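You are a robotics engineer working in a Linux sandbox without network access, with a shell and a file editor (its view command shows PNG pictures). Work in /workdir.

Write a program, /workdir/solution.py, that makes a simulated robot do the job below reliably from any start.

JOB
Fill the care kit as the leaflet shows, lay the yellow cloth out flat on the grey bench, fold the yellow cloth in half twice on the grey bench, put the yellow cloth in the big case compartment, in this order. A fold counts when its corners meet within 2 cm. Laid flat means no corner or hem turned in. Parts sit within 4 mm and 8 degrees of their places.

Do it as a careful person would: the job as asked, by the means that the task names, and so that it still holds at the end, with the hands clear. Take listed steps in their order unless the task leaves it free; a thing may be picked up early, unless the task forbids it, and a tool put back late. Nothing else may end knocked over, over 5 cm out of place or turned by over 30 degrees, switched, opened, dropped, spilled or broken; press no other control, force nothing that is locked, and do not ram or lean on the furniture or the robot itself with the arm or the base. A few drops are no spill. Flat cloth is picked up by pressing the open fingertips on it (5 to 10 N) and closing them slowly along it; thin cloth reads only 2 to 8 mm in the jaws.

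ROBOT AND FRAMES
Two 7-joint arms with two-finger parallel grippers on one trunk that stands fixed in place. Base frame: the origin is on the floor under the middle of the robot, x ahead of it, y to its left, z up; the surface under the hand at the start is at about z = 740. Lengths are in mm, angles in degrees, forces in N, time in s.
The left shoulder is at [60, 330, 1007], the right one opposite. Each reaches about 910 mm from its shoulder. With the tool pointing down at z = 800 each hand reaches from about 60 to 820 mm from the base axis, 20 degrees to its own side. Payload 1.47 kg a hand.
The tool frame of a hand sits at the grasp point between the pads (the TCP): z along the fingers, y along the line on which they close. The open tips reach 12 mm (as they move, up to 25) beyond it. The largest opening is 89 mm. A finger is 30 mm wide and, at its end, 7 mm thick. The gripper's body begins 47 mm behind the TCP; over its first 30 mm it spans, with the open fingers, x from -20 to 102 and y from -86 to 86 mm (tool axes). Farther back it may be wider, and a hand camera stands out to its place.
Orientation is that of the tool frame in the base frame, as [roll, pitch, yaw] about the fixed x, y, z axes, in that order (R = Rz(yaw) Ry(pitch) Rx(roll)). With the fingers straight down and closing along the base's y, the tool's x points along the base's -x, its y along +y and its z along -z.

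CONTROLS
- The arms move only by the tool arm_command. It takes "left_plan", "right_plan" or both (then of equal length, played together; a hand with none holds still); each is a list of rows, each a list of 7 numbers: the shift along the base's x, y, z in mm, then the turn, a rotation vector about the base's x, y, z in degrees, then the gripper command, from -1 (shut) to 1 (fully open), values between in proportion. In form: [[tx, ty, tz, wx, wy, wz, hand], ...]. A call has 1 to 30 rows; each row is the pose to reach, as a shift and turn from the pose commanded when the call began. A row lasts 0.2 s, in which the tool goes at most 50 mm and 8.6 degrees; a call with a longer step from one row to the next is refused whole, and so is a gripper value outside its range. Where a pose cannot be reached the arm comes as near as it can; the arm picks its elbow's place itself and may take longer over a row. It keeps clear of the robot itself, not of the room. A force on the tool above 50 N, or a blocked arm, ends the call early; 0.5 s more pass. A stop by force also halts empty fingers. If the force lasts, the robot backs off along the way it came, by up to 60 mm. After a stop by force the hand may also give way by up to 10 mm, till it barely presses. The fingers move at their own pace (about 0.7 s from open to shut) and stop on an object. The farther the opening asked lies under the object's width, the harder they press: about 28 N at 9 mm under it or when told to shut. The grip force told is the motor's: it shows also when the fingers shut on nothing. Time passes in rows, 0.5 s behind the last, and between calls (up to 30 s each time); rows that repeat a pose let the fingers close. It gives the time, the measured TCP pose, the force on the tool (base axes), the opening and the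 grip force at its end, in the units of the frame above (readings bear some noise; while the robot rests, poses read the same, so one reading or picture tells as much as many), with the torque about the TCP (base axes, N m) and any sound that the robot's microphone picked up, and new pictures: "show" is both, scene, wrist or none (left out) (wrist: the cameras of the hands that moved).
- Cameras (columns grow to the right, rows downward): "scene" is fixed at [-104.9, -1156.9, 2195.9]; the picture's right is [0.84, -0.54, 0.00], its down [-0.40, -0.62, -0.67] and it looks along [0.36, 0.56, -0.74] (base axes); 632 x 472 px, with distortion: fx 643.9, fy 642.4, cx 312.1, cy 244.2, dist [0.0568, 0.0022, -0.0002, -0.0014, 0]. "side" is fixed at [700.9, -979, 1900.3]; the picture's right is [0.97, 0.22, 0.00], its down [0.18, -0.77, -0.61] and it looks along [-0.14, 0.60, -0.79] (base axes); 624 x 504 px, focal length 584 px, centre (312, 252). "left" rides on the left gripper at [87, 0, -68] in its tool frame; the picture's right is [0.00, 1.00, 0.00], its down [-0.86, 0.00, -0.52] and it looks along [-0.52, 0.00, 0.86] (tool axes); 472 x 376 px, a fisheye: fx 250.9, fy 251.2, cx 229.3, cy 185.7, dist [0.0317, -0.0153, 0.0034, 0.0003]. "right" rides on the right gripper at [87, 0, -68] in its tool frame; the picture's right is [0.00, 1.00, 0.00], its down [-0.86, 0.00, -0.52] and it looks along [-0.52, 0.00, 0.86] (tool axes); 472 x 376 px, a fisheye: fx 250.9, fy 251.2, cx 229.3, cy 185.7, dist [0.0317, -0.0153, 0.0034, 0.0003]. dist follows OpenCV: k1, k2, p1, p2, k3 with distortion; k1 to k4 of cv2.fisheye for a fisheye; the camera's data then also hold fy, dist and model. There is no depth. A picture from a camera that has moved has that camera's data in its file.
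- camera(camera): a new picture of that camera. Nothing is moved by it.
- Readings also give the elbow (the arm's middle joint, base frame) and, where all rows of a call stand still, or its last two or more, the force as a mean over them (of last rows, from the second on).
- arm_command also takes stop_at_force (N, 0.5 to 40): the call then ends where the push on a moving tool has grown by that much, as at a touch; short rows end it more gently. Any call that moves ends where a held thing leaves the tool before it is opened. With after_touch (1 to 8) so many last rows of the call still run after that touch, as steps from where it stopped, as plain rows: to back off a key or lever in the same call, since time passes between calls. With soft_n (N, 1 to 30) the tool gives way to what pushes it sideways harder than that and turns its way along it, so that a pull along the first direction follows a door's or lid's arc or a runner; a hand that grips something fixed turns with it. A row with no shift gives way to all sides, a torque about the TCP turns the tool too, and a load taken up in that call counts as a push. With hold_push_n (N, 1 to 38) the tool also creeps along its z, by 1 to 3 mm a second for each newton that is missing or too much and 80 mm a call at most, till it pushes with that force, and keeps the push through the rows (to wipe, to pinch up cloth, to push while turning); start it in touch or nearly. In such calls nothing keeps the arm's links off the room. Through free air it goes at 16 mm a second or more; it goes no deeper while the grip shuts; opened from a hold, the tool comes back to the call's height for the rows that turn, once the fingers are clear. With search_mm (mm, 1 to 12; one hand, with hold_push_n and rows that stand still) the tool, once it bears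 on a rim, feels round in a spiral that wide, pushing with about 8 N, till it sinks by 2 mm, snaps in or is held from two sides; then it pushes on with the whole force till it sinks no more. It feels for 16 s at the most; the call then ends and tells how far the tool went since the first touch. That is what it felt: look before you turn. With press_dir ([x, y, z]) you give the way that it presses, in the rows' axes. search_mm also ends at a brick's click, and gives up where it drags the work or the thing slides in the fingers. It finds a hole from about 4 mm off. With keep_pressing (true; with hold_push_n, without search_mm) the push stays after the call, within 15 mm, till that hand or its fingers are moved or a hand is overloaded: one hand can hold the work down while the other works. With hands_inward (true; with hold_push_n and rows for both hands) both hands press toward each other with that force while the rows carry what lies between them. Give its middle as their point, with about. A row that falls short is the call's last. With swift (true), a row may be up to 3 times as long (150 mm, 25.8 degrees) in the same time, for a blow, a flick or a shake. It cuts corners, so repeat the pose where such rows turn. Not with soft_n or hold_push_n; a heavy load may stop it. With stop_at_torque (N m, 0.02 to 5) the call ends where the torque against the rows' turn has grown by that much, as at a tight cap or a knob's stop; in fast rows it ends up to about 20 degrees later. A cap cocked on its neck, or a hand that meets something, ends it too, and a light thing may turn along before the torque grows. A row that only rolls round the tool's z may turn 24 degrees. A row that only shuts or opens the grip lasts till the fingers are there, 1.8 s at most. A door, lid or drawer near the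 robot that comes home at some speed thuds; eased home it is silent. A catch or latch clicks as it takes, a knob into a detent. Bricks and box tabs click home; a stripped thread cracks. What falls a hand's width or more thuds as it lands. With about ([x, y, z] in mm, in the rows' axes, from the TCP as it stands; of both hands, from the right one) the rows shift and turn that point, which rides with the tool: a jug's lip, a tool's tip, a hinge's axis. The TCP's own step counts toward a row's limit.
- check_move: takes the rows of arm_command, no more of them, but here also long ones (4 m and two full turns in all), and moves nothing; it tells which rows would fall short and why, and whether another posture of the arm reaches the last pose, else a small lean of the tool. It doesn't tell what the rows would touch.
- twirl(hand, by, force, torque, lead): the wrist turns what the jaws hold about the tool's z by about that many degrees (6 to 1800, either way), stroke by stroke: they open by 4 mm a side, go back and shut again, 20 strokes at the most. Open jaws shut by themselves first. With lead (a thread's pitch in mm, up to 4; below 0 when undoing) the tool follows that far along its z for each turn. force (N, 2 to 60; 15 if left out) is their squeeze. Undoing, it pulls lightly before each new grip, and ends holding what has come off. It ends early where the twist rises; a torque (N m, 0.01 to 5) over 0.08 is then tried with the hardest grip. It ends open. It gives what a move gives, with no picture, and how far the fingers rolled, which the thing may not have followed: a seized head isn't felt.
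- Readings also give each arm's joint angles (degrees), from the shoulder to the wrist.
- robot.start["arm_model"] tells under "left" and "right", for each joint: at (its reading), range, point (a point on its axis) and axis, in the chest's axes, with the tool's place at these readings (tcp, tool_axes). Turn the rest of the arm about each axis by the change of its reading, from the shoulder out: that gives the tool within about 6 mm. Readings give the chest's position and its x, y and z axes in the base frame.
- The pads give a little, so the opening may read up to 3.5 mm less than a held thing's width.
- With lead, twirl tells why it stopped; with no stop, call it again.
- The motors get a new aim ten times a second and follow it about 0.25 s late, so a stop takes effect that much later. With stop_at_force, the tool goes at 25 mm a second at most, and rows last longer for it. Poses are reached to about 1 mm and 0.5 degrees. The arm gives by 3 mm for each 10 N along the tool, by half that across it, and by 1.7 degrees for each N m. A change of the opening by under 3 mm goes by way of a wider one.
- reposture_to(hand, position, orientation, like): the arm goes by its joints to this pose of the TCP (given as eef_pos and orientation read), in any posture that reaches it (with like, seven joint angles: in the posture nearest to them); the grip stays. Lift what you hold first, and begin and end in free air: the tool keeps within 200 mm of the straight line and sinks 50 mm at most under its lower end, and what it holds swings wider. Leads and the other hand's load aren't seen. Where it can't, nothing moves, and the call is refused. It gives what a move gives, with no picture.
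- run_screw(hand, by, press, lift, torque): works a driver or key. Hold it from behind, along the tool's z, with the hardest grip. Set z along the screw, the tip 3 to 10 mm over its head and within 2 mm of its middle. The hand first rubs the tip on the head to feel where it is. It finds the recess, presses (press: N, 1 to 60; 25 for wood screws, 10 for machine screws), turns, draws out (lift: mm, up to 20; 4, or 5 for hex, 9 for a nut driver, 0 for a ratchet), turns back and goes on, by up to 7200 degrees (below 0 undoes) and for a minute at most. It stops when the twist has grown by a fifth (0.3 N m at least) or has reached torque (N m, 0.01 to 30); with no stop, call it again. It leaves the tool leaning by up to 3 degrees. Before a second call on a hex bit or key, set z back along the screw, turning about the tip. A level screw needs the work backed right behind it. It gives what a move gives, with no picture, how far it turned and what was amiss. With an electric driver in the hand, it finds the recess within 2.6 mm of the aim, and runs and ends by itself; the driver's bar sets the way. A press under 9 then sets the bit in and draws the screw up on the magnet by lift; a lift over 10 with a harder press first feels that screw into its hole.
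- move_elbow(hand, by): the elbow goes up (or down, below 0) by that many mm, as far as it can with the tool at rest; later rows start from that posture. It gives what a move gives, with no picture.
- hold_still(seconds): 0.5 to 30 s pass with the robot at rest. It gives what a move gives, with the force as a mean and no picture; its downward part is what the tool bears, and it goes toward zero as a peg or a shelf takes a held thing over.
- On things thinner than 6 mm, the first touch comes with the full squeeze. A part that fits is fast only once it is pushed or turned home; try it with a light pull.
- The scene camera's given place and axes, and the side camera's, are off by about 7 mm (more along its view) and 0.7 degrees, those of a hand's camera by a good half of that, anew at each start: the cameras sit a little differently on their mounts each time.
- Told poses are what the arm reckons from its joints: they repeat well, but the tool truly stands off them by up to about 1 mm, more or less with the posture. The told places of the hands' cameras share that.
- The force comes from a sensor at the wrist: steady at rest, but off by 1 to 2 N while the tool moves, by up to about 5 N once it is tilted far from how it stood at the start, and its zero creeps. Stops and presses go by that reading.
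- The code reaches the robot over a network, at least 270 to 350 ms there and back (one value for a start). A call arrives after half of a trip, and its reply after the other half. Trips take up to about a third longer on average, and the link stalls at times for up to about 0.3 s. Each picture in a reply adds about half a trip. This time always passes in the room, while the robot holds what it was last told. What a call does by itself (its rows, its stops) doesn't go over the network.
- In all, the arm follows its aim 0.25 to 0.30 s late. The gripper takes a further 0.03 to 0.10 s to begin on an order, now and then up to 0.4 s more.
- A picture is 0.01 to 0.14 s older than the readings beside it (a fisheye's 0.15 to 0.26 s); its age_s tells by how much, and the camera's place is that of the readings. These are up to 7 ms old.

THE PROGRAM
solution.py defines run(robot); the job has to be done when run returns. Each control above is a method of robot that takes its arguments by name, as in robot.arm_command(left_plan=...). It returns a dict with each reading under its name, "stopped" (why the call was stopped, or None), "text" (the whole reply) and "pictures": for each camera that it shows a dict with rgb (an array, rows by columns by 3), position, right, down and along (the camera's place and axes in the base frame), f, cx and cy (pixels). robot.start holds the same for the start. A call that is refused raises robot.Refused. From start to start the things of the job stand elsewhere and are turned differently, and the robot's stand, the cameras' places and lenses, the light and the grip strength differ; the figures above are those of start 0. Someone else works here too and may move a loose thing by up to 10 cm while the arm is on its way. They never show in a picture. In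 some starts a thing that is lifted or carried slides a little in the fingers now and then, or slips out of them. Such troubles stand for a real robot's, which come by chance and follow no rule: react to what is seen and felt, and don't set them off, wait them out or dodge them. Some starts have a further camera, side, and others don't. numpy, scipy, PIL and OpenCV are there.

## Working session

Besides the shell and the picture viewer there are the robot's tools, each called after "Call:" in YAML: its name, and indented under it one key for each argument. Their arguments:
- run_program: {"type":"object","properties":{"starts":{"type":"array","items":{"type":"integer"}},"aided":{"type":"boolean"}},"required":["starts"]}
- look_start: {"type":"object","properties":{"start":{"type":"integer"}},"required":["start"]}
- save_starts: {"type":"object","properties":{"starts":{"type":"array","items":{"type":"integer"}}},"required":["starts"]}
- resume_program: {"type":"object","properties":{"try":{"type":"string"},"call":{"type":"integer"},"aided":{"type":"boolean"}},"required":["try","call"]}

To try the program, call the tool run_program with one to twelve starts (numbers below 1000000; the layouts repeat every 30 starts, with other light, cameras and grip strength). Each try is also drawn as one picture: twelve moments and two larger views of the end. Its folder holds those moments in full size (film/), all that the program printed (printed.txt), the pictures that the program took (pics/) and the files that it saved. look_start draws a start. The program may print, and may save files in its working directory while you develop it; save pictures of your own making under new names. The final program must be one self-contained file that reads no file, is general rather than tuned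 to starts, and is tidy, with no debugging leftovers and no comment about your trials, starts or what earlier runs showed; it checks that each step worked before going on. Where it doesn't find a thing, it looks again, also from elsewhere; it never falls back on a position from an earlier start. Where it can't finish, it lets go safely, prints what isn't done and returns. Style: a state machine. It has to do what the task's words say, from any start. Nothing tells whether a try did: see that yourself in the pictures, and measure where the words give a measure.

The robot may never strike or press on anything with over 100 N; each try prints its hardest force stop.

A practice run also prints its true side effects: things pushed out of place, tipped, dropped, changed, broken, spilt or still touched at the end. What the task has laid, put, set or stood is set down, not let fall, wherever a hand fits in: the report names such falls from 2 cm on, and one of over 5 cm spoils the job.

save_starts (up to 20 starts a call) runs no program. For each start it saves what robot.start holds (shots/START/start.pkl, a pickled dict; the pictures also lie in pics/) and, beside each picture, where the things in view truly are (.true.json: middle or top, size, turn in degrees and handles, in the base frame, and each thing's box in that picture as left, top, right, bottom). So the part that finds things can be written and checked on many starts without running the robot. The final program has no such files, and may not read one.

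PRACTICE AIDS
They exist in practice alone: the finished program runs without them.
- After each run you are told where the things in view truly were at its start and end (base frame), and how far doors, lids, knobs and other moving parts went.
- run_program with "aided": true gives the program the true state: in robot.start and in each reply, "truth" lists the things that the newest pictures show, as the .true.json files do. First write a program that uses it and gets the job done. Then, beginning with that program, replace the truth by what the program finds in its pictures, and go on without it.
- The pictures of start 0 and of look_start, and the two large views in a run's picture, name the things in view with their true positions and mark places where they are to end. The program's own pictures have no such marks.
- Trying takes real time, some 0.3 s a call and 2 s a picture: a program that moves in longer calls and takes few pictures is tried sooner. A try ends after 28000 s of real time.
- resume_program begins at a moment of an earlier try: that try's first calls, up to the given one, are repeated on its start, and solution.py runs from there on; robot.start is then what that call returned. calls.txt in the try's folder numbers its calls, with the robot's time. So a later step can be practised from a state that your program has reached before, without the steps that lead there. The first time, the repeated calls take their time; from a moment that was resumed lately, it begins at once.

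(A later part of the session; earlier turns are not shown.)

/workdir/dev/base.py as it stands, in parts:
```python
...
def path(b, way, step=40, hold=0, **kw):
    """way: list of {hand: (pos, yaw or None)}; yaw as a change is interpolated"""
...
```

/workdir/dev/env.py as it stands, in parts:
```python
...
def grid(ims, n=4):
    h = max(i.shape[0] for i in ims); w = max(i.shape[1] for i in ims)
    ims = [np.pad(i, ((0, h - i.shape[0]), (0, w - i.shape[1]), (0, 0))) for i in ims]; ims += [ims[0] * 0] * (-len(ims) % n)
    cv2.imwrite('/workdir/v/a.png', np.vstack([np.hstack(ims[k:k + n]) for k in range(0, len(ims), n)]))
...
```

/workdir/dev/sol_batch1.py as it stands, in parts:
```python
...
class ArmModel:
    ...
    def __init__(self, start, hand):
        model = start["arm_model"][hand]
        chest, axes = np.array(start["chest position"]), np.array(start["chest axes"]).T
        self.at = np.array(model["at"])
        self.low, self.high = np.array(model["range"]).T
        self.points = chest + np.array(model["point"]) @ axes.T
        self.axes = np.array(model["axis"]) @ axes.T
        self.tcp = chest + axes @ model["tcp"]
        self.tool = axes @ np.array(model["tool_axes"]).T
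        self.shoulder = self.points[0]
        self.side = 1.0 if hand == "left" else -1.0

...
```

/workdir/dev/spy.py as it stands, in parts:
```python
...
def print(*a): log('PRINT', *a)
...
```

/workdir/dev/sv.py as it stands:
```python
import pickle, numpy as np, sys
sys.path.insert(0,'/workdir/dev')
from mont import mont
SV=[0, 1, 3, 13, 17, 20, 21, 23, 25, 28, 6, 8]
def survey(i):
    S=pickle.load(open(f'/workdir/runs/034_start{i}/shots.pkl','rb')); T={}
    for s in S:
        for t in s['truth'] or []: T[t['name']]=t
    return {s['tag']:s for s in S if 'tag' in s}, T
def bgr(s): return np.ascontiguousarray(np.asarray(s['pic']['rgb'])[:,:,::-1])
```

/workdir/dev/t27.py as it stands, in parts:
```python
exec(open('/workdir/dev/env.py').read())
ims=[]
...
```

Call:
run_program:
  starts: [120,121,122,123,124,125,126,127,128,129,130,131]
  aided: false

```text
start 120: the program ran to its end; ended at 1204 s after 504 calls; force stops 0; side effects: none; picture: runs/055_start120/film.png
truly, at the start (base frame, mm): wax tin middle [499.0, -196.0, 760.0], turned 71.0 degrees; round sponge middle [502.0, -603.0, 761.0], turned -96.0 degrees; oil bottle middle [573.0, -247.0, 790.0], turned 93.0 degrees; grease tub middle [509.0, -367.0, 770.0], turned 22.0 degrees; paint bottle middle [597.0, -495.0, 777.0], turned 13.0 degrees; saddle brush middle [669.0, -324.0, 756.0], turned -92.0 degrees; yellow cloth middle [426.0, 172.0, 757.0], its own corners [[300.0, 163.0, 742.0], [402.0, 167.0, 741.0], [568.0, 227.0, 741.0], [397.0, 110.0, 741.0]], 26% lying open; grey bench top [585.0, -200.0, 740.0], turned -90.0 degrees; big case compartment top [343.0, -337.0, 757.0], turned -90.0 degrees; care kit work board middle [415.0, -400.0, 746.0],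 turned -90.0 degrees; care kit case middle [343.0, -400.0, 767.0], turned -90.0 degrees; care kit leaflet middle [777.0, -414.0, 873.0], turned -95.0 degrees
truly, at the end (base frame, mm): wax tin middle [281.0, -526.0, 783.0], turned -158.0 degrees; round sponge middle [352.0, -530.0, 785.0], turned -39.0 degrees; oil bottle middle [412.0, -529.0, 808.0], turned 159.0 degrees; grease tub middle [375.0, -468.0, 788.0], turned -67.0 degrees; paint bottle middle [423.0, -472.0, 795.0], turned -155.0 degrees; saddle brush middle [414.0, 150.0, 756.0], turned -16.0 degrees; yellow cloth middle [424.0, 188.0, 755.0], its own corners [[323.0, 162.0, 741.0], [403.0, 185.0, 740.0], [573.0, 226.0, 741.0], [384.0, 138.0, 741.0]], 26% lying open; grey bench top [585.0, -200.0, 740.0], turned -90.0 degrees; big case compartment top [343.0, -337.0, 757.0], turned -90.0 degrees; care kit case middle [343.0, -400.0, 767.0], turned -90.0 degrees; care kit work board middle [415.0, -400.0, 746.0], turned -90.0 degrees; care kit leaflet middle [777.0, -414.0, 873.0], turned -95.0 degrees
seat_part: stopped in row 2 (right hand): the held thing left the tool; the commanded pose is now the measured one
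hand_over: stopped in row 16 (right hand): the held thing left the tool; the commanded pose is now the measured one
take_part: the saddle brush is no longer where it was seen
take_part: the saddle brush is no longer where it was seen
take_part: the saddle brush is no longer where it was seen
take_part: the saddle brush is no longer where it was seen
drag_part: no grip fits the saddle brush
take_part: the saddle brush is no longer where it was seen
take_part: the saddle brush is no longer where it was seen
take_part: the saddle brush is no longer where it was seen
take_part: the saddle brush is no longer where it was seen
Not done: seating the saddle brush, laying the cloth out flat, folding the cloth twice, putting the cloth in the big compartment.

start 121: the program ran to its end; ended at 718 s after 299 calls; force stops 0; side effects: none; picture: runs/055_start121/film.png
truly, at the start (base frame, mm): wax tin middle [666.0, -120.0, 765.0], turned 135.0 degrees; round sponge middle [628.0, -495.0, 763.0], turned -73.0 degrees; oil bottle middle [732.0, -401.0, 773.0], turned 121.0 degrees; grease tub middle [589.0, -260.0, 770.0], turned -153.0 degrees; paint bottle middle [686.0, -326.0, 777.0], turned -105.0 degrees; saddle brush middle [673.0, -247.0, 768.0], turned 124.0 degrees; yellow cloth middle [558.0, 265.0, 755.0], its own corners [[452.0, 201.0, 741.0], [540.0, 261.0, 741.0], [669.0, 381.0, 741.0], [609.0, 181.0, 741.0]], 27% lying open; grey bench top [685.0, -100.0, 740.0], turned -90.0 degrees; big case compartment top [443.0, -237.0, 757.0], turned -90.0 degrees; care kit work board middle [515.0, -300.0, 746.0], turned -90.0 degrees; care kit case middle [443.0, -300.0, 767.0], turned -90.0 degrees; care kit leaflet middle [840.0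, -306.0, 873.0], turned -89.0 degrees
truly, at the end (base frame, mm): wax tin middle [381.0, -426.0, 783.0], turned -98.0 degrees; round sponge middle [451.0, -430.0, 785.0], turned -25.0 degrees; oil bottle middle [511.0, -430.0, 808.0], turned 108.0 degrees; grease tub middle [474.0, -368.0, 788.0], turned 64.0 degrees; paint bottle middle [522.0, -372.0, 795.0], turned 21.0 degrees; saddle brush middle [397.0, -366.0, 786.0], turned 180.0 degrees; yellow cloth middle [449.0, -236.0, 760.0], its own corners [[520.0, -159.0, 759.0], [523.0, -170.0, 760.0], [526.0, -169.0, 761.0], [521.0, -159.0, 758.0]], 27% lying open; grey bench top [685.0, -100.0, 740.0], turned -90.0 degrees; big case compartment top [443.0, -237.0, 757.0], turned -90.0 degrees; care kit work board middle [515.0, -300.0, 746.0], turned -90.0 degrees; care kit case middle [443.0, -300.0, 767.0], turned -90.0 degrees; care kit leaflet middle [840.0, -306.0, 873.0], turned -89.0 degrees
seat_part: stopped in row 10 (right hand): the held thing left the tool; the commanded pose is now the measured one
lay_out: the left hand did not get hold of the cloth
The job is done.

start 122: the program ran to its end; ended at 620 s after 260 calls; force stops 0; side effects: none; picture: runs/055_start122/film.png
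truly, at the start (base frame, mm): wax tin middle [739.0, -155.0, 762.0], turned -131.0 degrees; round sponge middle [652.0, -281.0, 767.0], turned -105.0 degrees; oil bottle middle [670.0, -553.0, 778.0], turned -104.0 degrees; grease tub middle [712.0, -294.0, 770.0], turned 9.0 degrees; paint bottle middle [743.0, -492.0, 777.0], turned -168.0 degrees; saddle brush middle [729.0, -410.0, 768.0], turned 60.0 degrees; yellow cloth middle [666.0, 246.0, 756.0], its own corners [[567.0, 182.0, 741.0], [651.0, 224.0, 740.0], [778.0, 367.0, 741.0], [702.0, 161.0, 741.0]], 28% lying open; grey bench top [735.0, -150.0, 740.0], turned -90.0 degrees; big case compartment top [493.0, -287.0, 757.0], turned -90.0 degrees; care kit case middle [493.0, -350.0, 767.0], turned -90.0 degrees
truly, at the end (base frame, mm): wax tin middle [431.0, -478.0, 783.0], turned -141.0 degrees; round sponge middle [501.0, -480.0, 785.0], turned -67.0 degrees; oil bottle middle [562.0, -480.0, 808.0], turned 174.0 degrees; grease tub middle [524.0, -418.0, 788.0], turned -95.0 degrees; paint bottle middle [572.0, -422.0, 795.0], turned -10.0 degrees; saddle brush middle [447.0, -416.0, 786.0], turned 0.0 degrees; yellow cloth middle [496.0, -284.0, 760.0], its own corners [[572.0, -208.0, 760.0], [570.0, -217.0, 760.0], [574.0, -217.0, 761.0], [570.0, -209.0, 758.0]], 26% lying open; grey bench top [735.0, -150.0, 740.0], turned -90.0 degrees; big case compartment top [493.0, -287.0, 757.0], turned -90.0 degrees; care kit work board middle [565.0, -350.0, 746.0], turned -90.0 degrees; care kit case middle [493.0, -350.0, 767.0], turned -90.0 degrees; care kit leaflet middle [912.0, -352.0, 873.0], turned -89.0 degrees
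take_part: the fingers did not close on the round sponge
The job is done.

start 123: the program ran to its end; ended at 688 s after 274 calls; force stops 0; side effects: none; picture: runs/055_start123/film.png
truly, at the start (base frame, mm): wax tin middle [533.0, -95.0, 765.0], turned 174.0 degrees; round sponge middle [491.0, -457.0, 755.0], turned -22.0 degrees; oil bottle middle [550.0, -432.0, 790.0], turned 93.0 degrees; grease tub middle [639.0, -154.0, 758.0], turned -89.0 degrees; paint bottle middle [477.0, -335.0, 777.0], turned 71.0 degrees; saddle brush middle [576.0, -334.0, 768.0], turned 103.0 degrees; yellow cloth middle [539.0, 314.0, 758.0], its own corners [[412.0, 306.0, 742.0], [515.0, 314.0, 741.0], [658.0, 398.0, 741.0], [546.0, 247.0, 741.0]], 25% lying open; grey bench top [585.0, -50.0, 740.0], turned -90.0 degrees; big case compartment top [343.0, -187.0, 757.0], turned -90.0 degrees; care kit work board middle [415.0, -250.0, 746.0], turned -90.0 degrees; care kit case middle [343.0, -250.0, 767.0], turned -90.0 degrees; care kit leaflet middle [766.0, -254.0, 873.0], turned -94.0 degrees
truly, at the end (base frame, mm): wax tin middle [279.0, -377.0, 783.0], turned -122.0 degrees; round sponge middle [351.0, -379.0, 785.0], turned 61.0 degrees; oil bottle middle [411.0, -380.0, 808.0], turned -179.0 degrees; grease tub middle [374.0, -318.0, 788.0], turned -78.0 degrees; paint bottle middle [422.0, -321.0, 795.0], turned 89.0 degrees; saddle brush middle [295.0, -316.0, 786.0], turned 179.0 degrees; yellow cloth middle [345.0, -188.0, 760.0], its own corners [[419.0, -119.0, 760.0], [422.0, -121.0, 764.0], [417.0, -110.0, 758.0], [417.0, -110.0, 759.0]], 26% lying open; grey bench top [585.0, -50.0, 740.0], turned -90.0 degrees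; big case compartment top [343.0, -187.0, 757.0], turned -90.0 degrees; care kit work board middle [415.0, -250.0, 746.0], turned -90.0 degrees; care kit case middle [343.0, -250.0, 767.0], turned -90.0 degrees; care kit leaflet middle [766.0, -254.0, 873.0], turned -94.0 degrees
The job is done.

start 124: the program ran to its end; ended at 615 s after 243 calls; force stops 0; side effects: none; picture: runs/055_start124/film.png
truly, at the start (base frame, mm): wax tin middle [552.0, -156.0, 762.0], turned 34.0 degrees; round sponge middle [491.0, -241.0, 767.0], turned -101.0 degrees; oil bottle middle [591.0, -254.0, 790.0], turned -176.0 degrees; grease tub middle [487.0, -371.0, 770.0], turned -72.0 degrees; paint bottle middle [551.0, -482.0, 777.0], turned -5.0 degrees; saddle brush middle [537.0, -560.0, 764.0], turned -109.0 degrees; yellow cloth middle [502.0, 257.0, 758.0], its own corners [[388.0, 267.0, 741.0], [478.0, 241.0, 745.0], [630.0, 297.0, 741.0], [515.0, 183.0, 741.0]], 22% lying open; grey bench top [585.0, -150.0, 740.0], turned -90.0 degrees; big case compartment top [343.0, -287.0, 757.0], turned -90.0 degrees; care kit work board middle [415.0, -350.0, 746.0], turned -90.0 degrees; care kit case middle [343.0, -350.0, 767.0], turned -90.0 degrees
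truly, at the end (base frame, mm): wax tin middle [281.0, -476.0, 783.0], turned -62.0 degrees; round sponge middle [351.0, -480.0, 785.0], turned -120.0 degrees; oil bottle middle [411.0, -480.0, 808.0], turned 106.0 degrees; grease tub middle [372.0, -418.0, 788.0], turned -76.0 degrees; paint bottle middle [422.0, -422.0, 795.0], turned 84.0 degrees; saddle brush middle [297.0, -416.0, 786.0], turned 0.0 degrees; yellow cloth middle [349.0, -286.0, 762.0], its own corners [[418.0, -204.0, 758.0], [424.0, -219.0, 761.0], [419.0, -209.0, 759.0], [417.0, -207.0, 759.0]], 26% lying open; grey bench top [585.0, -150.0, 740.0], turned -90.0 degrees; big case compartment top [343.0, -287.0, 757.0], turned -90.0 degrees; care kit work board middle [415.0, -350.0, 746.0], turned -90.0 degrees; care kit case middle [343.0, -350.0, 767.0], turned -90.0 degrees; care kit leaflet middle [761.0, -368.0, 873.0], turned -87.0 degrees
lay_out: the right hand did not get hold of the cloth
The job is done.

start 125: the program ran to its end; ended at 1108 s after 427 calls; force stops 0; side effects: none; picture: runs/055_start125/film.png
truly, at the start (base frame, mm): wax tin middle [540.0, -28.0, 753.0], turned -110.0 degrees; round sponge middle [612.0, -126.0, 762.0], turned 171.0 degrees; oil bottle middle [548.0, -485.0, 778.0], turned 65.0 degrees; grease tub middle [508.0, -368.0, 770.0], turned -171.0 degrees; paint bottle middle [474.0, -457.0, 765.0], turned 141.0 degrees; saddle brush middle [532.0, -237.0, 768.0], turned 177.0 degrees; yellow cloth middle [500.0, 364.0, 757.0], its own corners [[380.0, 367.0, 741.0], [478.0, 355.0, 741.0], [642.0, 427.0, 741.0], [497.0, 283.0, 740.0]], 27% lying open; grey bench top [585.0, -50.0, 740.0], turned -90.0 degrees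; big case compartment top [343.0, -187.0, 757.0], turned -90.0 degrees; care kit work board middle [415.0, -250.0, 746.0], turned -90.0 degrees; care kit case middle [343.0, -250.0, 767.0], turned -90.0 degrees; care kit leaflet middle [769.0, -227.0, 873.0], turned -86.0 degrees
truly, at the end (base frame, mm): wax tin middle [281.0, -378.0, 783.0], turned -123.0 degrees; round sponge middle [352.0, -380.0, 785.0], turned 29.0 degrees; oil bottle middle [411.0, -380.0, 808.0], turned -63.0 degrees; grease tub middle [374.0, -317.0, 788.0], turned -134.0 degrees; paint bottle middle [423.0, -323.0, 795.0], turned -152.0 degrees; saddle brush middle [297.0, -316.0, 786.0], turned -180.0 degrees; yellow cloth middle [349.0, -183.0, 762.0], its own corners [[409.0, -98.0, 758.0], [423.0, -114.0, 762.0], [419.0, -111.0, 760.0], [408.0, -102.0, 765.0]], 26% lying open; grey bench top [585.0, -50.0, 740.0], turned -90.0 degrees; big case compartment top [343.0, -187.0, 757.0], turned -90.0 degrees; care kit work board middle [415.0, -250.0, 746.0], turned -90.0 degrees; care kit case middle [343.0, -250.0, 767.0], turned -90.0 degrees; care kit leaflet middle [769.0, -227.0, 873.0], turned -86.0 degrees
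The job is done.

start 126: the program ran to its end; ended at 718 s after 294 calls; force stops 0; side effects: none; picture: runs/055_start126/film.png
truly, at the start (base frame, mm): wax tin middle [528.0, -167.0, 765.0], turned 108.0 degrees; round sponge middle [522.0, -251.0, 767.0], turned -178.0 degrees; oil bottle middle [486.0, -462.0, 790.0], turned 59.0 degrees; grease tub middle [581.0, -248.0, 770.0], turned 63.0 degrees; paint bottle middle [591.0, -313.0, 777.0], turned -32.0 degrees; saddle brush middle [577.0, -424.0, 768.0], turned -14.0 degrees; yellow cloth middle [458.0, 273.0, 758.0], its own corners [[339.0, 258.0, 741.0], [446.0, 262.0, 741.0], [582.0, 349.0, 741.0], [474.0, 198.0, 741.0]], 24% lying open; grey bench top [585.0, -150.0, 740.0], turned -90.0 degrees; big case compartment top [343.0, -287.0, 757.0], turned -90.0 degrees; care kit work board middle [415.0, -350.0, 746.0], turned -90.0 degrees; care kit case middle [343.0, -350.0, 767.0], turned -90.0 degrees
truly, at the end (base frame, mm): wax tin middle [281.0, -477.0, 783.0], turned 114.0 degrees; round sponge middle [351.0, -480.0, 785.0], turned 70.0 degrees; oil bottle middle [411.0, -480.0, 808.0], turned 33.0 degrees; grease tub middle [374.0, -418.0, 788.0], turned 39.0 degrees; paint bottle middle [422.0, -423.0, 795.0], turned -16.0 degrees; saddle brush middle [296.0, -416.0, 786.0], turned 0.0 degrees; yellow cloth middle [348.0, -285.0, 761.0], its own corners [[420.0, -204.0, 759.0], [420.0, -212.0, 758.0], [422.0, -217.0, 760.0], [424.0, -214.0, 759.0]], 27% lying open; grey bench top [585.0, -150.0, 740.0], turned -90.0 degrees; big case compartment top [343.0, -287.0, 757.0], turned -90.0 degrees; care kit work board middle [415.0, -350.0, 746.0], turned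 -90.0 degrees; care kit case middle [343.0, -350.0, 767.0], turned -90.0 degrees; care kit leaflet middle [774.0, -333.0, 873.0], turned -95.0 degrees
seat_part: stopped in row 11 (right hand): the held thing left the tool; the commanded pose is now the measured one
The job is done.

start 127: the program ran to its end; ended at 688 s after 283 calls; force stops 0; side effects: none; picture: runs/055_start127/film.png
truly, at the start (base frame, mm): wax tin middle [564.0, -39.0, 759.0], turned 12.0 degrees; round sponge middle [565.0, -371.0, 767.0], turned 161.0 degrees; oil bottle middle [481.0, -455.0, 778.0], turned -127.0 degrees; grease tub middle [588.0, -116.0, 770.0], turned -105.0 degrees; paint bottle middle [540.0, -480.0, 765.0], turned 92.0 degrees; saddle brush middle [511.0, -278.0, 768.0], turned -175.0 degrees; yellow cloth middle [430.0, 346.0, 759.0], its own corners [[313.0, 317.0, 741.0], [405.0, 340.0, 741.0], [533.0, 431.0, 741.0], [502.0, 311.0, 741.0]], 20% lying open; grey bench top [585.0, -50.0, 740.0], turned -90.0 degrees; big case compartment top [343.0, -187.0, 757.0], turned -90.0 degrees; care kit work board middle [415.0, -250.0, 746.0], turned -90.0 degrees; care kit case middle [343.0, -250.0, 767.0], turned -90.0 degrees; care kit leaflet middle [752.0, -229.0, 873.0], turned -92.0 degrees
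truly, at the end (base frame, mm): wax tin middle [280.0, -377.0, 783.0], turned -77.0 degrees; round sponge middle [351.0, -380.0, 785.0], turned 57.0 degrees; oil bottle middle [411.0, -380.0, 808.0], turned 109.0 degrees; grease tub middle [372.0, -318.0, 788.0], turned 168.0 degrees; paint bottle middle [422.0, -322.0, 795.0], turned -75.0 degrees; saddle brush middle [296.0, -315.0, 786.0], turned -180.0 degrees; yellow cloth middle [346.0, -186.0, 761.0], its own corners [[420.0, -105.0, 759.0], [405.0, -121.0, 761.0], [421.0, -127.0, 759.0], [418.0, -107.0, 758.0]], 26% lying open; grey bench top [585.0, -50.0, 740.0], turned -90.0 degrees; big case compartment top [343.0, -187.0, 757.0], turned -90.0 degrees; care kit work board middle [415.0, -250.0, 746.0], turned -90.0 degrees; care kit case middle [343.0, -250.0, 767.0], turned -90.0 degrees; care kit leaflet middle [752.0, -229.0, 873.0], turned -92.0 degrees
take_part: the fingers did not close on the round sponge
The job is done.

start 128: the program ran to its end; ended at 1316 s after 523 calls; force stops 0; side effects: none; picture: runs/055_start128/film.png
truly, at the start (base frame, mm): wax tin middle [686.0, -68.0, 765.0], turned -92.0 degrees; round sponge middle [600.0, -298.0, 767.0], turned 11.0 degrees; oil bottle middle [624.0, -371.0, 790.0], turned 21.0 degrees; grease tub middle [631.0, 6.0, 763.0], turned -131.0 degrees; paint bottle middle [706.0, -410.0, 765.0], turned 83.0 degrees; saddle brush middle [673.0, -200.0, 768.0], turned -90.0 degrees; yellow cloth middle [552.0, 353.0, 755.0], its own corners [[439.0, 361.0, 741.0], [529.0, 346.0, 741.0], [670.0, 416.0, 741.0], [541.0, 265.0, 741.0]], 26% lying open; grey bench top [685.0, 0.0, 740.0], turned -90.0 degrees;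 big case compartment top [443.0, -137.0, 757.0], turned -90.0 degrees
truly, at the end (base frame, mm): wax tin middle [776.0, -203.0, 780.0], turned 49.0 degrees; round sponge middle [799.0, -137.0, 781.0], turned 81.0 degrees; oil bottle middle [792.0, -76.0, 793.0], turned 82.0 degrees; grease tub middle [746.0, -98.0, 786.0], turned -151.0 degrees; paint bottle middle [766.0, -52.0, 793.0], turned -79.0 degrees; saddle brush middle [724.0, -170.0, 786.0], turned 74.0 degrees; yellow cloth middle [435.0, 162.0, 754.0], its own corners [[394.0, 110.0, 741.0], [417.0, 139.0, 740.0], [498.0, 71.0, 741.0], [473.0, 302.0, 741.0]], 29% lying open; grey bench top [685.0, 0.0, 740.0], turned -90.0 degrees; big case compartment top [612.0, -90.0, 760.0], turned -17.0 degrees; care kit work board middle [515.0, -200.0, 746.0], turned -90.0 degrees; care kit case middle [673.0, -108.0, 768.0], turned -17.0 degrees
take_part: stopped in row 4 (right hand): the held thing left the tool; the commanded pose is now the measured one
fetch_corner: the left hand did not get hold of the cloth
retrieve_cloth: the right hand fell short
lay_out: stopped in row 12 (right hand): the held thing left the tool; the commanded pose is now the measured one
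Not done: laying the cloth out flat, folding the cloth twice, putting the cloth in the big compartment.

start 129: the program ran to its end; ended at 811 s after 336 calls; force stops 0; side effects: none; picture: runs/055_start129/film.png
truly, at the start (base frame, mm): wax tin middle [549.0, -387.0, 765.0], turned -22.0 degrees; round sponge middle [619.0, -302.0, 767.0], turned -78.0 degrees; oil bottle middle [648.0, -451.0, 790.0], turned -96.0 degrees; grease tub middle [544.0, -314.0, 770.0], turned -149.0 degrees; paint bottle middle [568.0, -518.0, 777.0], turned 32.0 degrees; saddle brush middle [576.0, -134.0, 763.0], turned 50.0 degrees; yellow cloth middle [486.0, 220.0, 761.0], its own corners [[377.0, 167.0, 743.0], [468.0, 201.0, 740.0], [579.0, 331.0, 741.0], [498.0, 148.0, 741.0]], 26% lying open; grey bench top [635.0, -150.0, 740.0], turned -90.0 degrees; big case compartment top [393.0, -287.0, 757.0], turned -90.0 degrees; care kit case middle [393.0, -350.0, 767.0], turned -90.0 degrees; care kit work board middle [465.0, -350.0, 746.0], turned -90.0 degrees
truly, at the end (base frame, mm): wax tin middle [330.0, -486.0, 783.0], turned 18.0 degrees; round sponge middle [400.0, -487.0, 785.0], turned -11.0 degrees; oil bottle middle [461.0, -486.0, 808.0], turned 163.0 degrees; grease tub middle [422.0, -424.0, 788.0], turned -139.0 degrees; paint bottle middle [471.0, -428.0, 795.0], turned -115.0 degrees; saddle brush middle [344.0, -424.0, 786.0], turned 1.0 degrees; yellow cloth middle [392.0, -291.0, 760.0], its own corners [[463.0, -213.0, 758.0], [465.0, -214.0, 759.0], [465.0, -222.0, 760.0], [467.0, -225.0, 760.0]], 27% lying open; grey bench top [635.0, -150.0, 740.0], turned -90.0 degrees; big case compartment top [389.0,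 -294.0, 757.0], turned -89.0 degrees; care kit work board middle [462.0, -356.0, 746.0], turned -89.0 degrees; care kit case middle [390.0, -357.0, 767.0], turned -89.0 degrees; care kit leaflet middle [811.0, -323.0, 873.0], turned -92.0 degrees
scrape_corner: the left hand did not get hold of the cloth
scrape_corner: the left hand did not get hold of the cloth
The job is done.

start 130: the program ran to its end; ended at 832 s after 344 calls; force stops 0; side effects: none; picture: runs/055_start130/film.png
truly, at the start (base frame, mm): wax tin middle [615.0, -125.0, 765.0], turned -90.0 degrees; round sponge middle [606.0, -307.0, 767.0], turned -127.0 degrees; oil bottle middle [698.0, -165.0, 790.0], turned -48.0 degrees; grease tub middle [649.0, -45.0, 758.0], turned -24.0 degrees; paint bottle middle [615.0, -400.0, 777.0], turned 165.0 degrees; saddle brush middle [673.0, -250.0, 768.0], turned -90.0 degrees; yellow cloth middle [592.0, 375.0, 759.0], its own corners [[476.0, 339.0, 741.0], [569.0, 355.0, 741.0], [711.0, 487.0, 743.0], [573.0, 340.0, 752.0]], 22% lying open; grey bench top [685.0, -50.0, 740.0], turned -90.0 degrees; big case compartment top [443.0, -187.0, 757.0], turned -90.0 degrees; care kit case middle [443.0, -250.0, 767.0], turned -90.0 degrees
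truly, at the end (base frame, mm): wax tin middle [380.0, -377.0, 783.0], turned -12.0 degrees; round sponge middle [451.0, -380.0, 785.0], turned -120.0 degrees; oil bottle middle [512.0, -380.0, 808.0], turned 7.0 degrees; grease tub middle [474.0, -318.0, 788.0], turned -105.0 degrees; paint bottle middle [522.0, -322.0, 795.0], turned -142.0 degrees; saddle brush middle [397.0, -316.0, 786.0], turned 0.0 degrees; yellow cloth middle [447.0, -183.0, 760.0], its own corners [[521.0, -115.0, 763.0], [505.0, -127.0, 760.0], [516.0, -103.0, 759.0], [519.0, -105.0, 758.0]], 27% lying open; grey bench top [685.0, -50.0, 740.0], turned -90.0 degrees; big case compartment top [443.0, -187.0, 757.0], turned -90.0 degrees; care kit work board middle [515.0, -250.0, 746.0], turned -90.0 degrees; care kit case middle [443.0, -250.0, 767.0], turned -90.0 degrees; care kit leaflet middle [877.0, -218.0, 873.0], turned -80.0 degrees
take_part: the fingers did not close on the round sponge
The job is done.

start 131: the program ran to its end; ended at 605 s after 256 calls; force stops 0; side effects: none; picture: runs/055_start131/film.png
truly, at the start (base frame, mm): wax tin middle [635.0, -101.0, 765.0], turned -99.0 degrees; round sponge middle [637.0, -28.0, 755.0], turned -13.0 degrees; oil bottle middle [627.0, -465.0, 778.0], turned 98.0 degrees; grease tub middle [672.0, -386.0, 770.0], turned 10.0 degrees; paint bottle middle [627.0, -252.0, 777.0], turned 63.0 degrees; saddle brush middle [677.0, -288.0, 768.0], turned 96.0 degrees; yellow cloth middle [595.0, 377.0, 755.0], its own corners [[483.0, 390.0, 741.0], [571.0, 375.0, 740.0], [724.0, 424.0, 741.0], [580.0, 282.0, 741.0]], 27% lying open; grey bench top [685.0, -50.0, 740.0], turned -90.0 degrees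; big case compartment top [443.0, -187.0, 757.0], turned -90.0 degrees; care kit case middle [443.0, -250.0, 767.0], turned -90.0 degrees
truly, at the end (base frame, mm): wax tin middle [380.0, -376.0, 783.0], turned -153.0 degrees; round sponge middle [451.0, -379.0, 785.0], turned 32.0 degrees; oil bottle middle [511.0, -380.0, 808.0], turned -175.0 degrees; grease tub middle [474.0, -318.0, 788.0], turned 23.0 degrees; paint bottle middle [523.0, -322.0, 795.0], turned 159.0 degrees; saddle brush middle [398.0, -316.0, 786.0], turned -1.0 degrees; yellow cloth middle [446.0, -184.0, 760.0], its own corners [[527.0, -120.0, 765.0], [526.0, -125.0, 764.0], [516.0, -106.0, 758.0], [516.0, -103.0, 760.0]], 27% lying open; grey bench top [685.0, -50.0, 740.0], turned -90.0 degrees; big case compartment top [443.0, -187.0, 757.0], turned -90.0 degrees; care kit work board middle [515.0, -250.0, 746.0], turned -90.0 degrees; care kit case middle [443.0, -250.0, 767.0], turned -90.0 degrees; care kit leaflet middle [864.0, -220.0, 873.0], turned -86.0 degrees
The job is done.
```

```bash
cd /workdir; tail -52 runs/055_start131/calls.txt | cut -c1-200; ls runs/055_start131/pics | tail -30; cat dev/env.py
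```

```text
205 461.2 s arm_command
206 467.1 s arm_command
207 469.7 s arm_command
208 473.5 s arm_command
209 473.8 s camera
210 476.5 s arm_command
211 476.9 s camera
212 482.2 s arm_command
213 484.7 s arm_command
214 486.8 s arm_command
215 490.9 s arm_command
216 494.0 s arm_command
217 497.4 s arm_command
218 502.7 s arm_command
219 504.2 s arm_command
220 506.1 s arm_command
221 508.9 s arm_command
222 514.1 s arm_command
223 514.4 s camera
224 517.4 s arm_command
225 517.7 s camera
226 523.5 s arm_command
227 525.5 s arm_command
228 525.9 s camera
229 527.4 s arm_command
230 528.9 s arm_command
231 535.8 s arm_command
232 537.5 s arm_command
233 541.0 s arm_command
234 541.4 s camera
235 544.3 s arm_command
236 544.6 s camera
237 549.4 s reposture_to
238 552.1 s arm_command
239 552.5 s camera
240 555.4 s arm_command
241 560.3 s arm_command
242 562.0 s arm_command
243 564.1 s arm_command
244 567.4 s arm_command
245 570.5 s arm_command
246 573.8 s arm_command
247 580.3 s arm_command
248 585.4 s arm_command
249 586.7 s arm_command
250 588.7 s arm_command
251 591.6 s arm_command
252 597.3 s arm_command
253 601.4 s arm_command
254 601.8 s camera
255 604.2 s arm_command
256 604.6 s camera
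222_left.json
222_left.png
225_left.json
225_left.png
238_left.json
238_left.png
240_left.json
240_left.png
242_left.json
242_left.png
249_left.json
249_left.png
251_left.json
251_left.png
264_left.json
264_left.png
266_left.json
266_left.png
270_left.json
270_left.png
276_left.json
276_left.png
278_left.json
278_left.png
282_right.json
282_right.png
298_right.json
298_right.png
300_right.json
300_right.png
import sys, glob, os
sys.path.insert(0,'/workdir/dev')
for f in sorted(glob.glob('/workdir/src/*.py')): exec(compile(open(f).read(), f, 'exec'))
from sv import *
np.set_printoptions(precision=2, suppress=True, linewidth=200)
def view_of(s, cam):
    r = s['readings']; h = s['name']
    return View(s['pic'], cam, Pose(r[h + '_eef_pos'], Rotation.from_euler('xyz', r[h + '_orientation'], degrees=True).as_matrix()), r[h + '_width'])
def case_of(T):
    b = T['big case compartment']['top']; return level_pose(b[0], b[1] - 63, 782, 0)
def draw(im, px, col=(0, 255, 0), k=1):
    for p in np.reshape(px, (-1, 2)): cv2.circle(im, (int((p[0] + .5) * k * 16 - 8), int((p[1] + .5) * k * 16 - 8)), 10, col, -1, cv2.LINE_AA, 4)
def true_pose(t):
    return Pose(t['centre'], turn([0, 0, t['yaw']])) if t['tilt'] == 0 else None
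def crop(v, c, half=48, n=300, pts=None):
    eye = v.pose().place; d = unit(c - eye); r = unit(np.cross(d, UP)); u = np.cross(r, d)
    g = np.linspace(-half, half, n); P = c + g[None, :, None] * r - g[:, None, None] * u
    im = np.clip(sample(v.rgb, v.project(P)), 0, 255).astype(np.uint8)[:, :, ::-1].copy()
    if pts is not None:
        q = pts - eye; q = q * (norm(c - eye) / (q @ d))[:, None] + eye - c
        draw(im, (np.stack([q @ r, -q @ u], 1) + half) / (2 * half) * (n - 1))
    return im
def level(z): return lambda p: vec((p.place[2] - z) / 0.05, p.axes[:2, 2] / 0.0005)
def calibrated(i, tags=('c0', 'c1', 'c2', 'first', 'p0', 'p2')):
    S, T = survey(i); cam = Camera(); view_of(S['first'], cam); case = Case(); C = case_of(T)
    V = [view_of(S[t], cam) for t in tags]
    C, q = fit_to_edges(case, C, V, level(782), (14, 8), True); case.open_pockets = PARTS
    C, q = fit_to_edges(case, C, V, level(782), (4, 2, 2), True)
    return S, T, cam, C, q
def shots_of(run):
    S = pickle.load(open(f'/workdir/runs/{run}/shots.pkl', 'rb')); cams = {h: Camera() for h in HANDS}
    return S, cams
def grid(ims, n=4):
    h = max(i.shape[0] for i in ims); w = max(i.shape[1] for i in ims)
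    ims = [np.pad(i, ((0, h - i.shape[0]), (0, w - i.shape[1]), (0, 0))) for i in ims]; ims += [ims[0] * 0] * (-len(ims) % n)
    cv2.imwrite('/workdir/v/a.png', np.vstack([np.hstack(ims[k:k + n]) for k in range(0, len(ims), n)]))
def shot_after(run, pattern, nth=0, back=True):
    """number of the last shot taken before the nth log line with that pattern"""
    import re
    last, hits = None, []
    for l in open(f'/workdir/runs/{run}/log.txt'):
        m = re.search(r'shot(\d+)', l)
        if m: last = int(m.group(1))
        if re.search(pattern, l): hits.append(last)
    return hits[nth]
```

View /workdir/runs/055_start128/film.png

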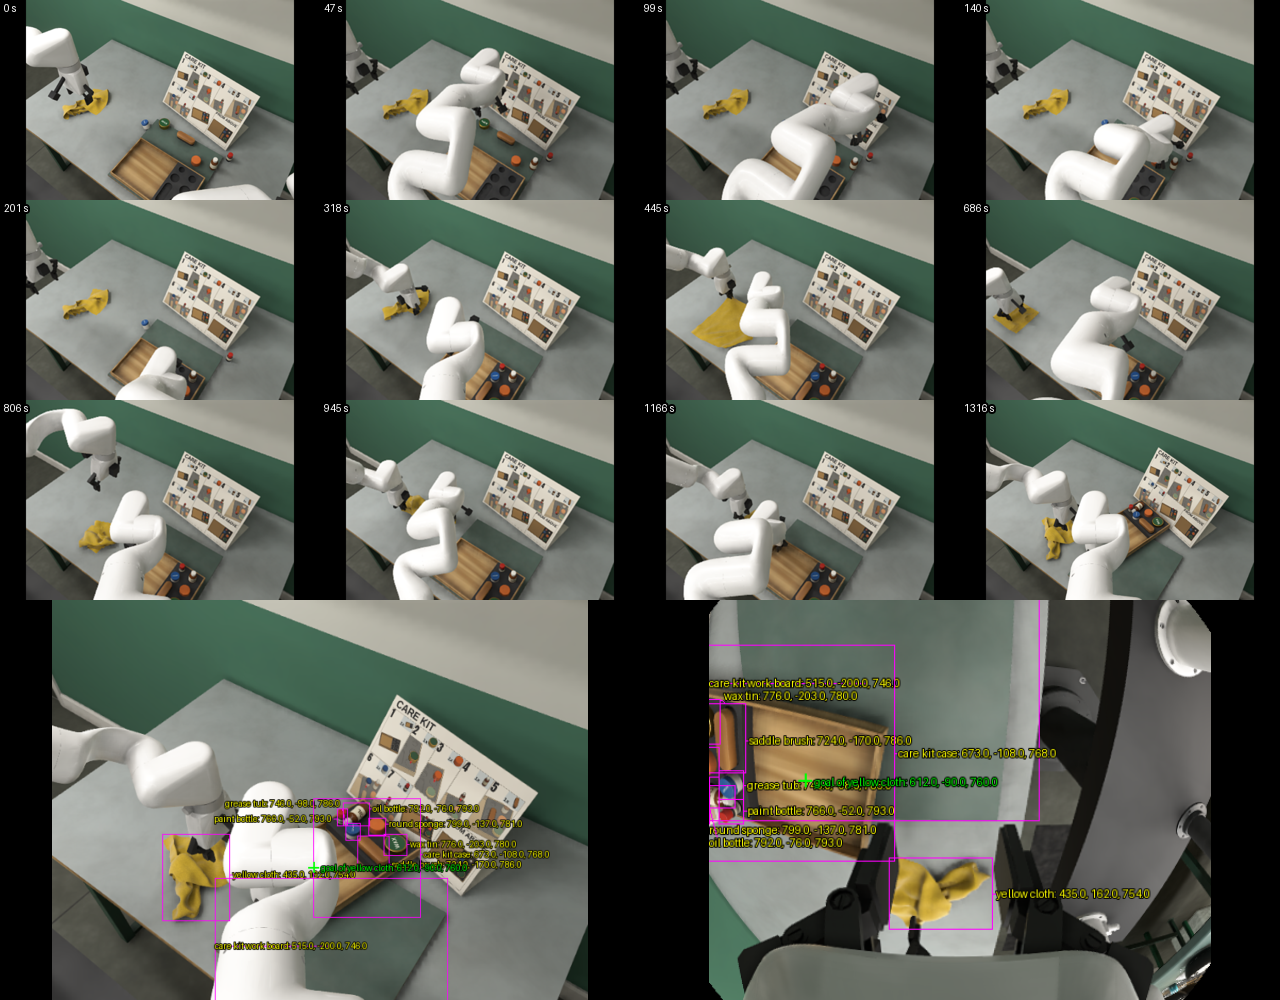

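View /workdir/runs/055_start120/film.png

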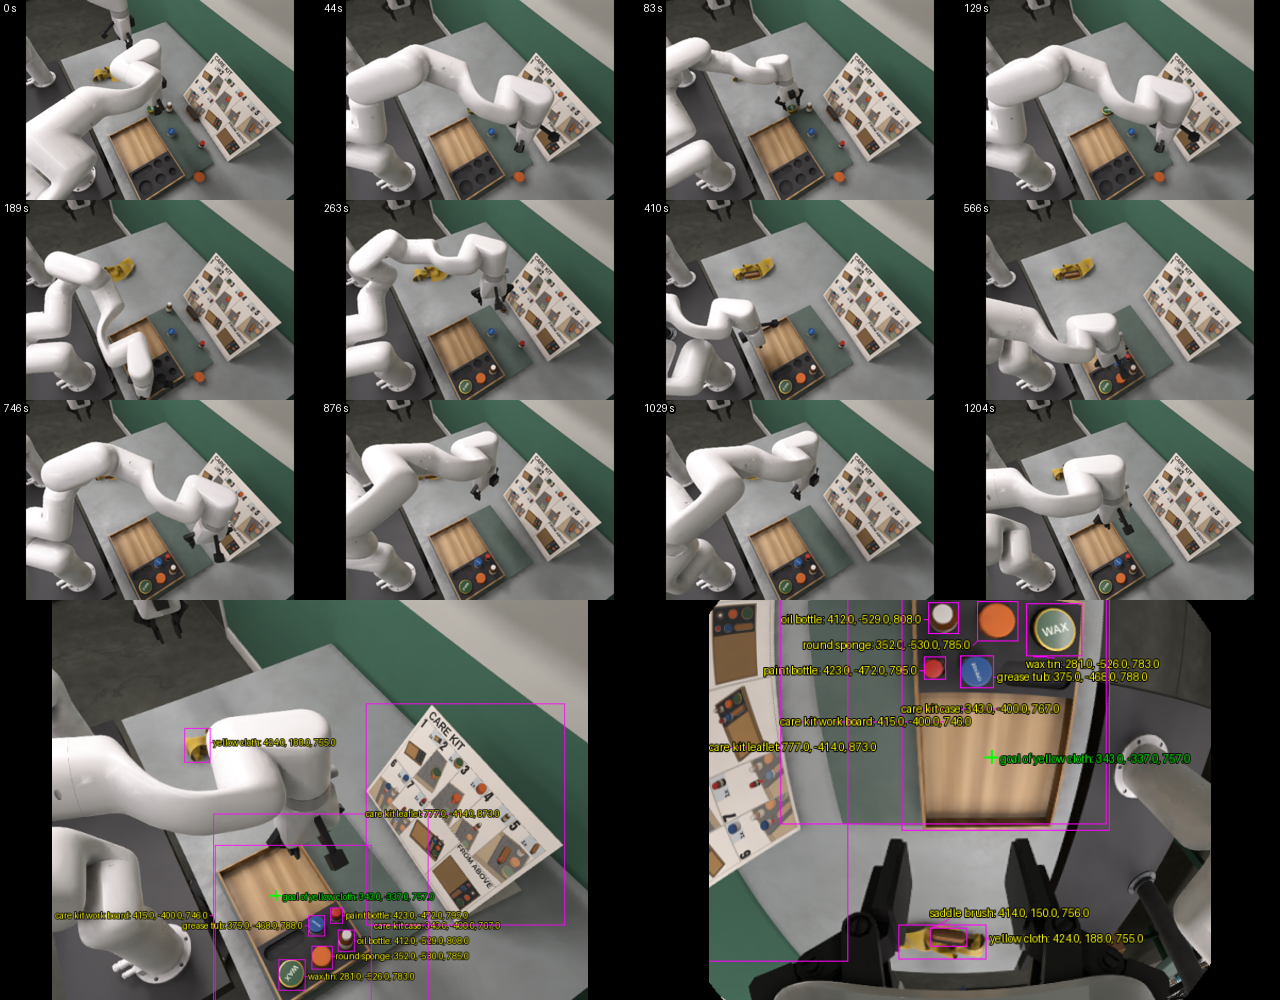

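```bash
cd /workdir; cat runs/055_start131/pics/249_left.json; cat > dev/p1.py <<'EOF'
exec(open('/workdir/dev/env.py').read())
import json
def load(run, name):
    j = json.load(open(f'/workdir/runs/{run}/pics/{name}.json'))
    j['rgb'] = cv2.imread(f'/workdir/runs/{run}/pics/{name}.png')[:, :, ::-1].copy()
    return j
def names(run, cam=None):
    L = sorted((os.path.basename(f)[:-4] for f in glob.glob(f'/workdir/runs/{run}/pics/*.png')), key=lambda n: int(n.split('_')[0]))
    return [n for n in L if cam is None or n.endswith(cam)]
def proj(j, P):
    R = np.array([j['right'], j['down'], j['along']]); q = (P - np.array(j['position'])) @ R.T
    r = np.hypot(q[..., 0], q[..., 1]); t = np.arctan2(r, q[..., 2]); k = j['dist']
    d = t * (1 + k[0]*t**2 + k[1]*t**4 + k[2]*t**6 + k[3]*t**8)
    return np.stack([j['f'] * d * q[..., 0] / r + j['cx'], j.get('fy', j['f']) * d * q[..., 1] / r + j['cy']], -1)
def plan(j, c, half, z, n=300, gain=False):
    g = np.linspace(half, -half, n); P = np.stack(np.broadcast_arrays(c[0] + g[:, None], c[1] + g[None, :], z + 0 * g[:, None]), -1)
    px = np.float32(proj(j, P)); im = cv2.remap(j['rgb'], px[..., 0], px[..., 1], cv2.INTER_CUBIC)
    return im[:, :, ::-1].copy()
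def yellow_centre(j, z):
    c = np.array(j['position'][:2]); im = plan(j, c, 400, z, 400); h = cv2.cvtColor(im, cv2.COLOR_BGR2HSV)
    m = np.uint8((h[..., 0] > 18) & (h[..., 0] < 35) & (h[..., 1] > 130))
    n, lab, st, cen = cv2.connectedComponentsWithStats(m)
    if n < 2: return c
    k = 1 + np.argmax(st[1:, 4]); return c + 400 - 2 * cen[k][::-1]
def stretch(im):
    h = cv2.cvtColor(im, cv2.COLOR_BGR2HSV); m = (h[..., 0] > 18) & (h[..., 0] < 35) & (h[..., 1] > 110)
    g = im[..., 1].astype(float) + im[..., 2]; lo, hi = np.percentile(g[m], [1, 99.5]) if m.sum() > 50 else (0, 510)
    g = np.uint8(np.clip((g - lo) / (hi - lo) * 215 + 30, 0, 255)); out = im // 2; out[m] = g[m][:, None]
    return out
def tile(run, name, half=100, z=747, n=300, c=None, grey=True):
    j = load(run, name); c = yellow_centre(j, z) if c is None else c
    im = plan(j, c, half, z, n); im = stretch(im) if grey else im
    cv2.putText(im, run[-3:] + ' ' + name, (3, 12), 0, 0.4, (0, 255, 255), 1); return im
EOF
cat > dev/p2.py <<'EOF'
exec(open('/workdir/dev/p1.py').read())
ims = []
for s in sys.argv[1:]:
    run = f'055_start{s}'; L = names(run, 'left'); R = names(run, 'right')
    ims += [tile(run, L[-5]), tile(run, L[-4]), tile(run, L[-2]), tile(run, R[-1], z=762)]
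grid(ims, 4)
EOF
OMP_NUM_THREADS=1 python dev/p2.py 125 127 130 131
```

```text
{"position": [476.3, 516.2, 1169.9], "right": [1.0, 0.0008, -0.0008], "down": [0.001, -0.9371, 0.3489], "along": [-0.0005, -0.3489, -0.9371], "f": 250.9, "cx": 229.3, "cy": 185.7, "fy": 251.2, "dist": [0.0317, -0.0153, 0.0034, 0.0003], "model": "fisheye", "age_s": 0.183}
```

View /workdir/v/a.png

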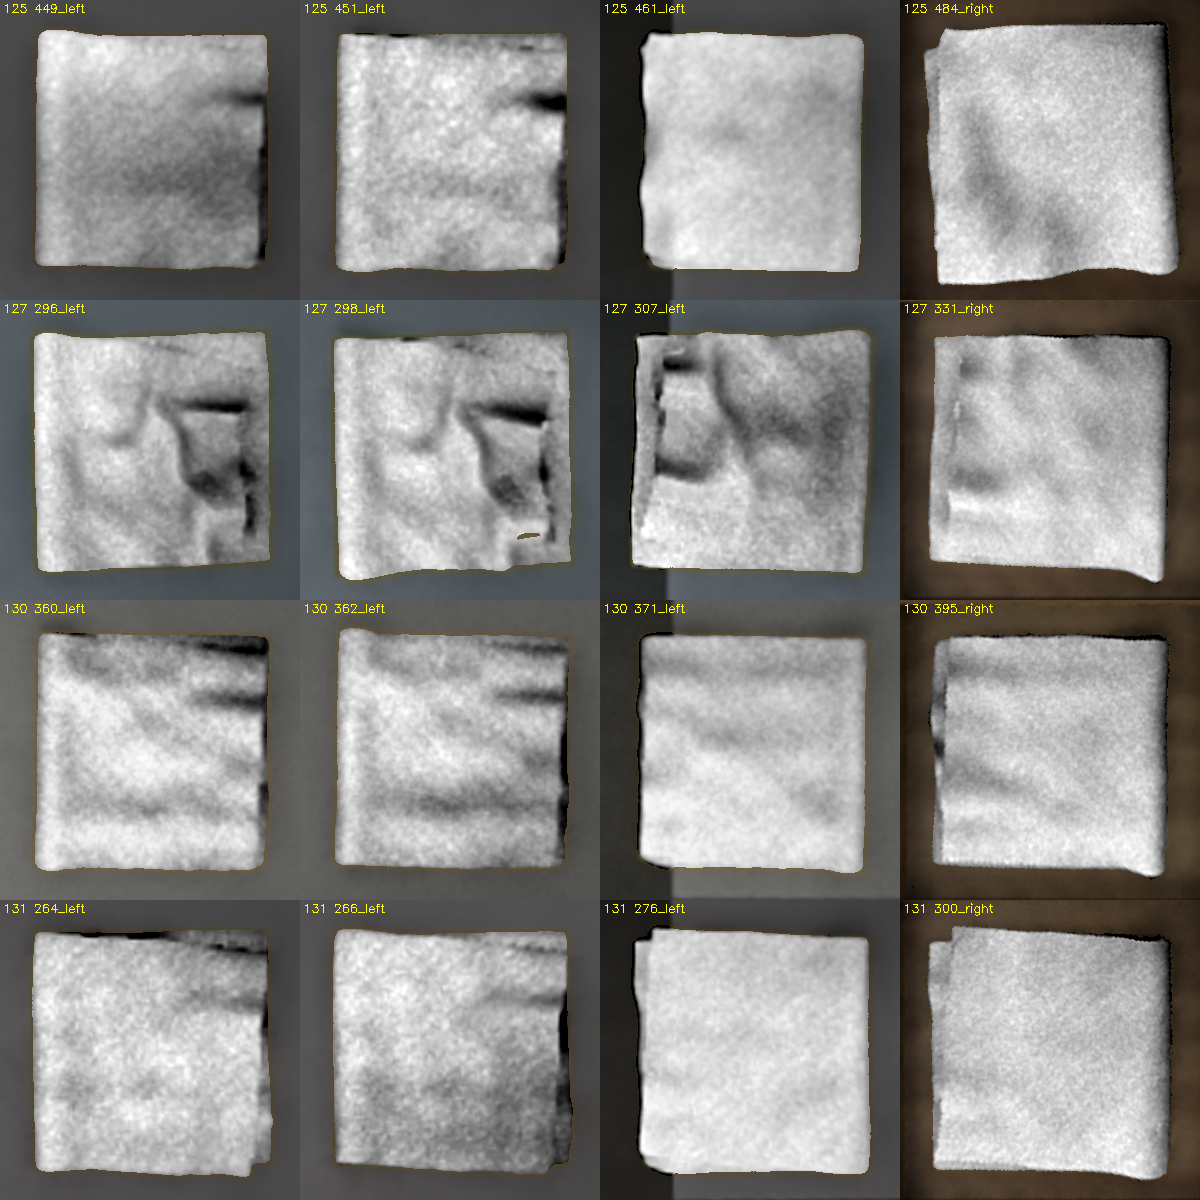

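```bash
cd /workdir; cat > dev/p3.py <<'EOF'
exec(open('/workdir/dev/p1.py').read())
ims = []
for s in (121,122,123,124,126,129):
    run = f'055_start{s}'; L = names(run, 'left'); R = names(run, 'right')
    ims += [tile(run, L[-5]), tile(run, L[-4]), tile(run, R[-1], z=762)]
grid([cv2.resize(i,(250,250)) for i in ims], 6)
EOF
OMP_NUM_THREADS=1 python dev/p3.py; cp v/a.png v/b.png; cat > dev/p4.py <<'EOF'
exec(open('/workdir/dev/p1.py').read())
run = '055_start' + sys.argv[1]; a, b = int(sys.argv[2]), int(sys.argv[3]); step = int(sys.argv[4])
L = [n for n in names(run) if a <= int(n.split('_')[0]) <= b and (n.endswith('left') or n.endswith('right'))][::step]
ims = []
for n in L:
    im = cv2.resize(cv2.imread(f'/workdir/runs/{run}/pics/{n}.png'), None, fx=float(sys.argv[5]), fy=float(sys.argv[5]), interpolation=cv2.INTER_AREA)
    cv2.putText(im, n, (3, 14), 0, 0.5, (0, 255, 255), 1); ims.append(im)
grid(ims, int(sys.argv[6])); print(L)
EOF
OMP_NUM_THREADS=1 python dev/p4.py 128 250 900 1 0.33 8
```

```text
['260_left', '262_left', '267_left', '269_left', '274_left', '276_left', '280_left', '282_left', '284_left', '297_left', '299_left', '302_left', '308_left', '310_left', '323_left', '325_left', '328_left', '335_left', '337_left', '340_right', '356_right', '358_right', '375_left', '377_left', '380_left', '382_left', '395_left', '397_left', '407_left', '409_left', '425_left', '427_left', '443_left', '445_left', '458_left', '460_left', '472_left', '474_left', '488_left', '490_left', '501_left', '503_left', '515_left', '517_left', '534_left', '536_left', '538_left', '540_left', '553_left', '555_left', '570_left', '572_left']
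```

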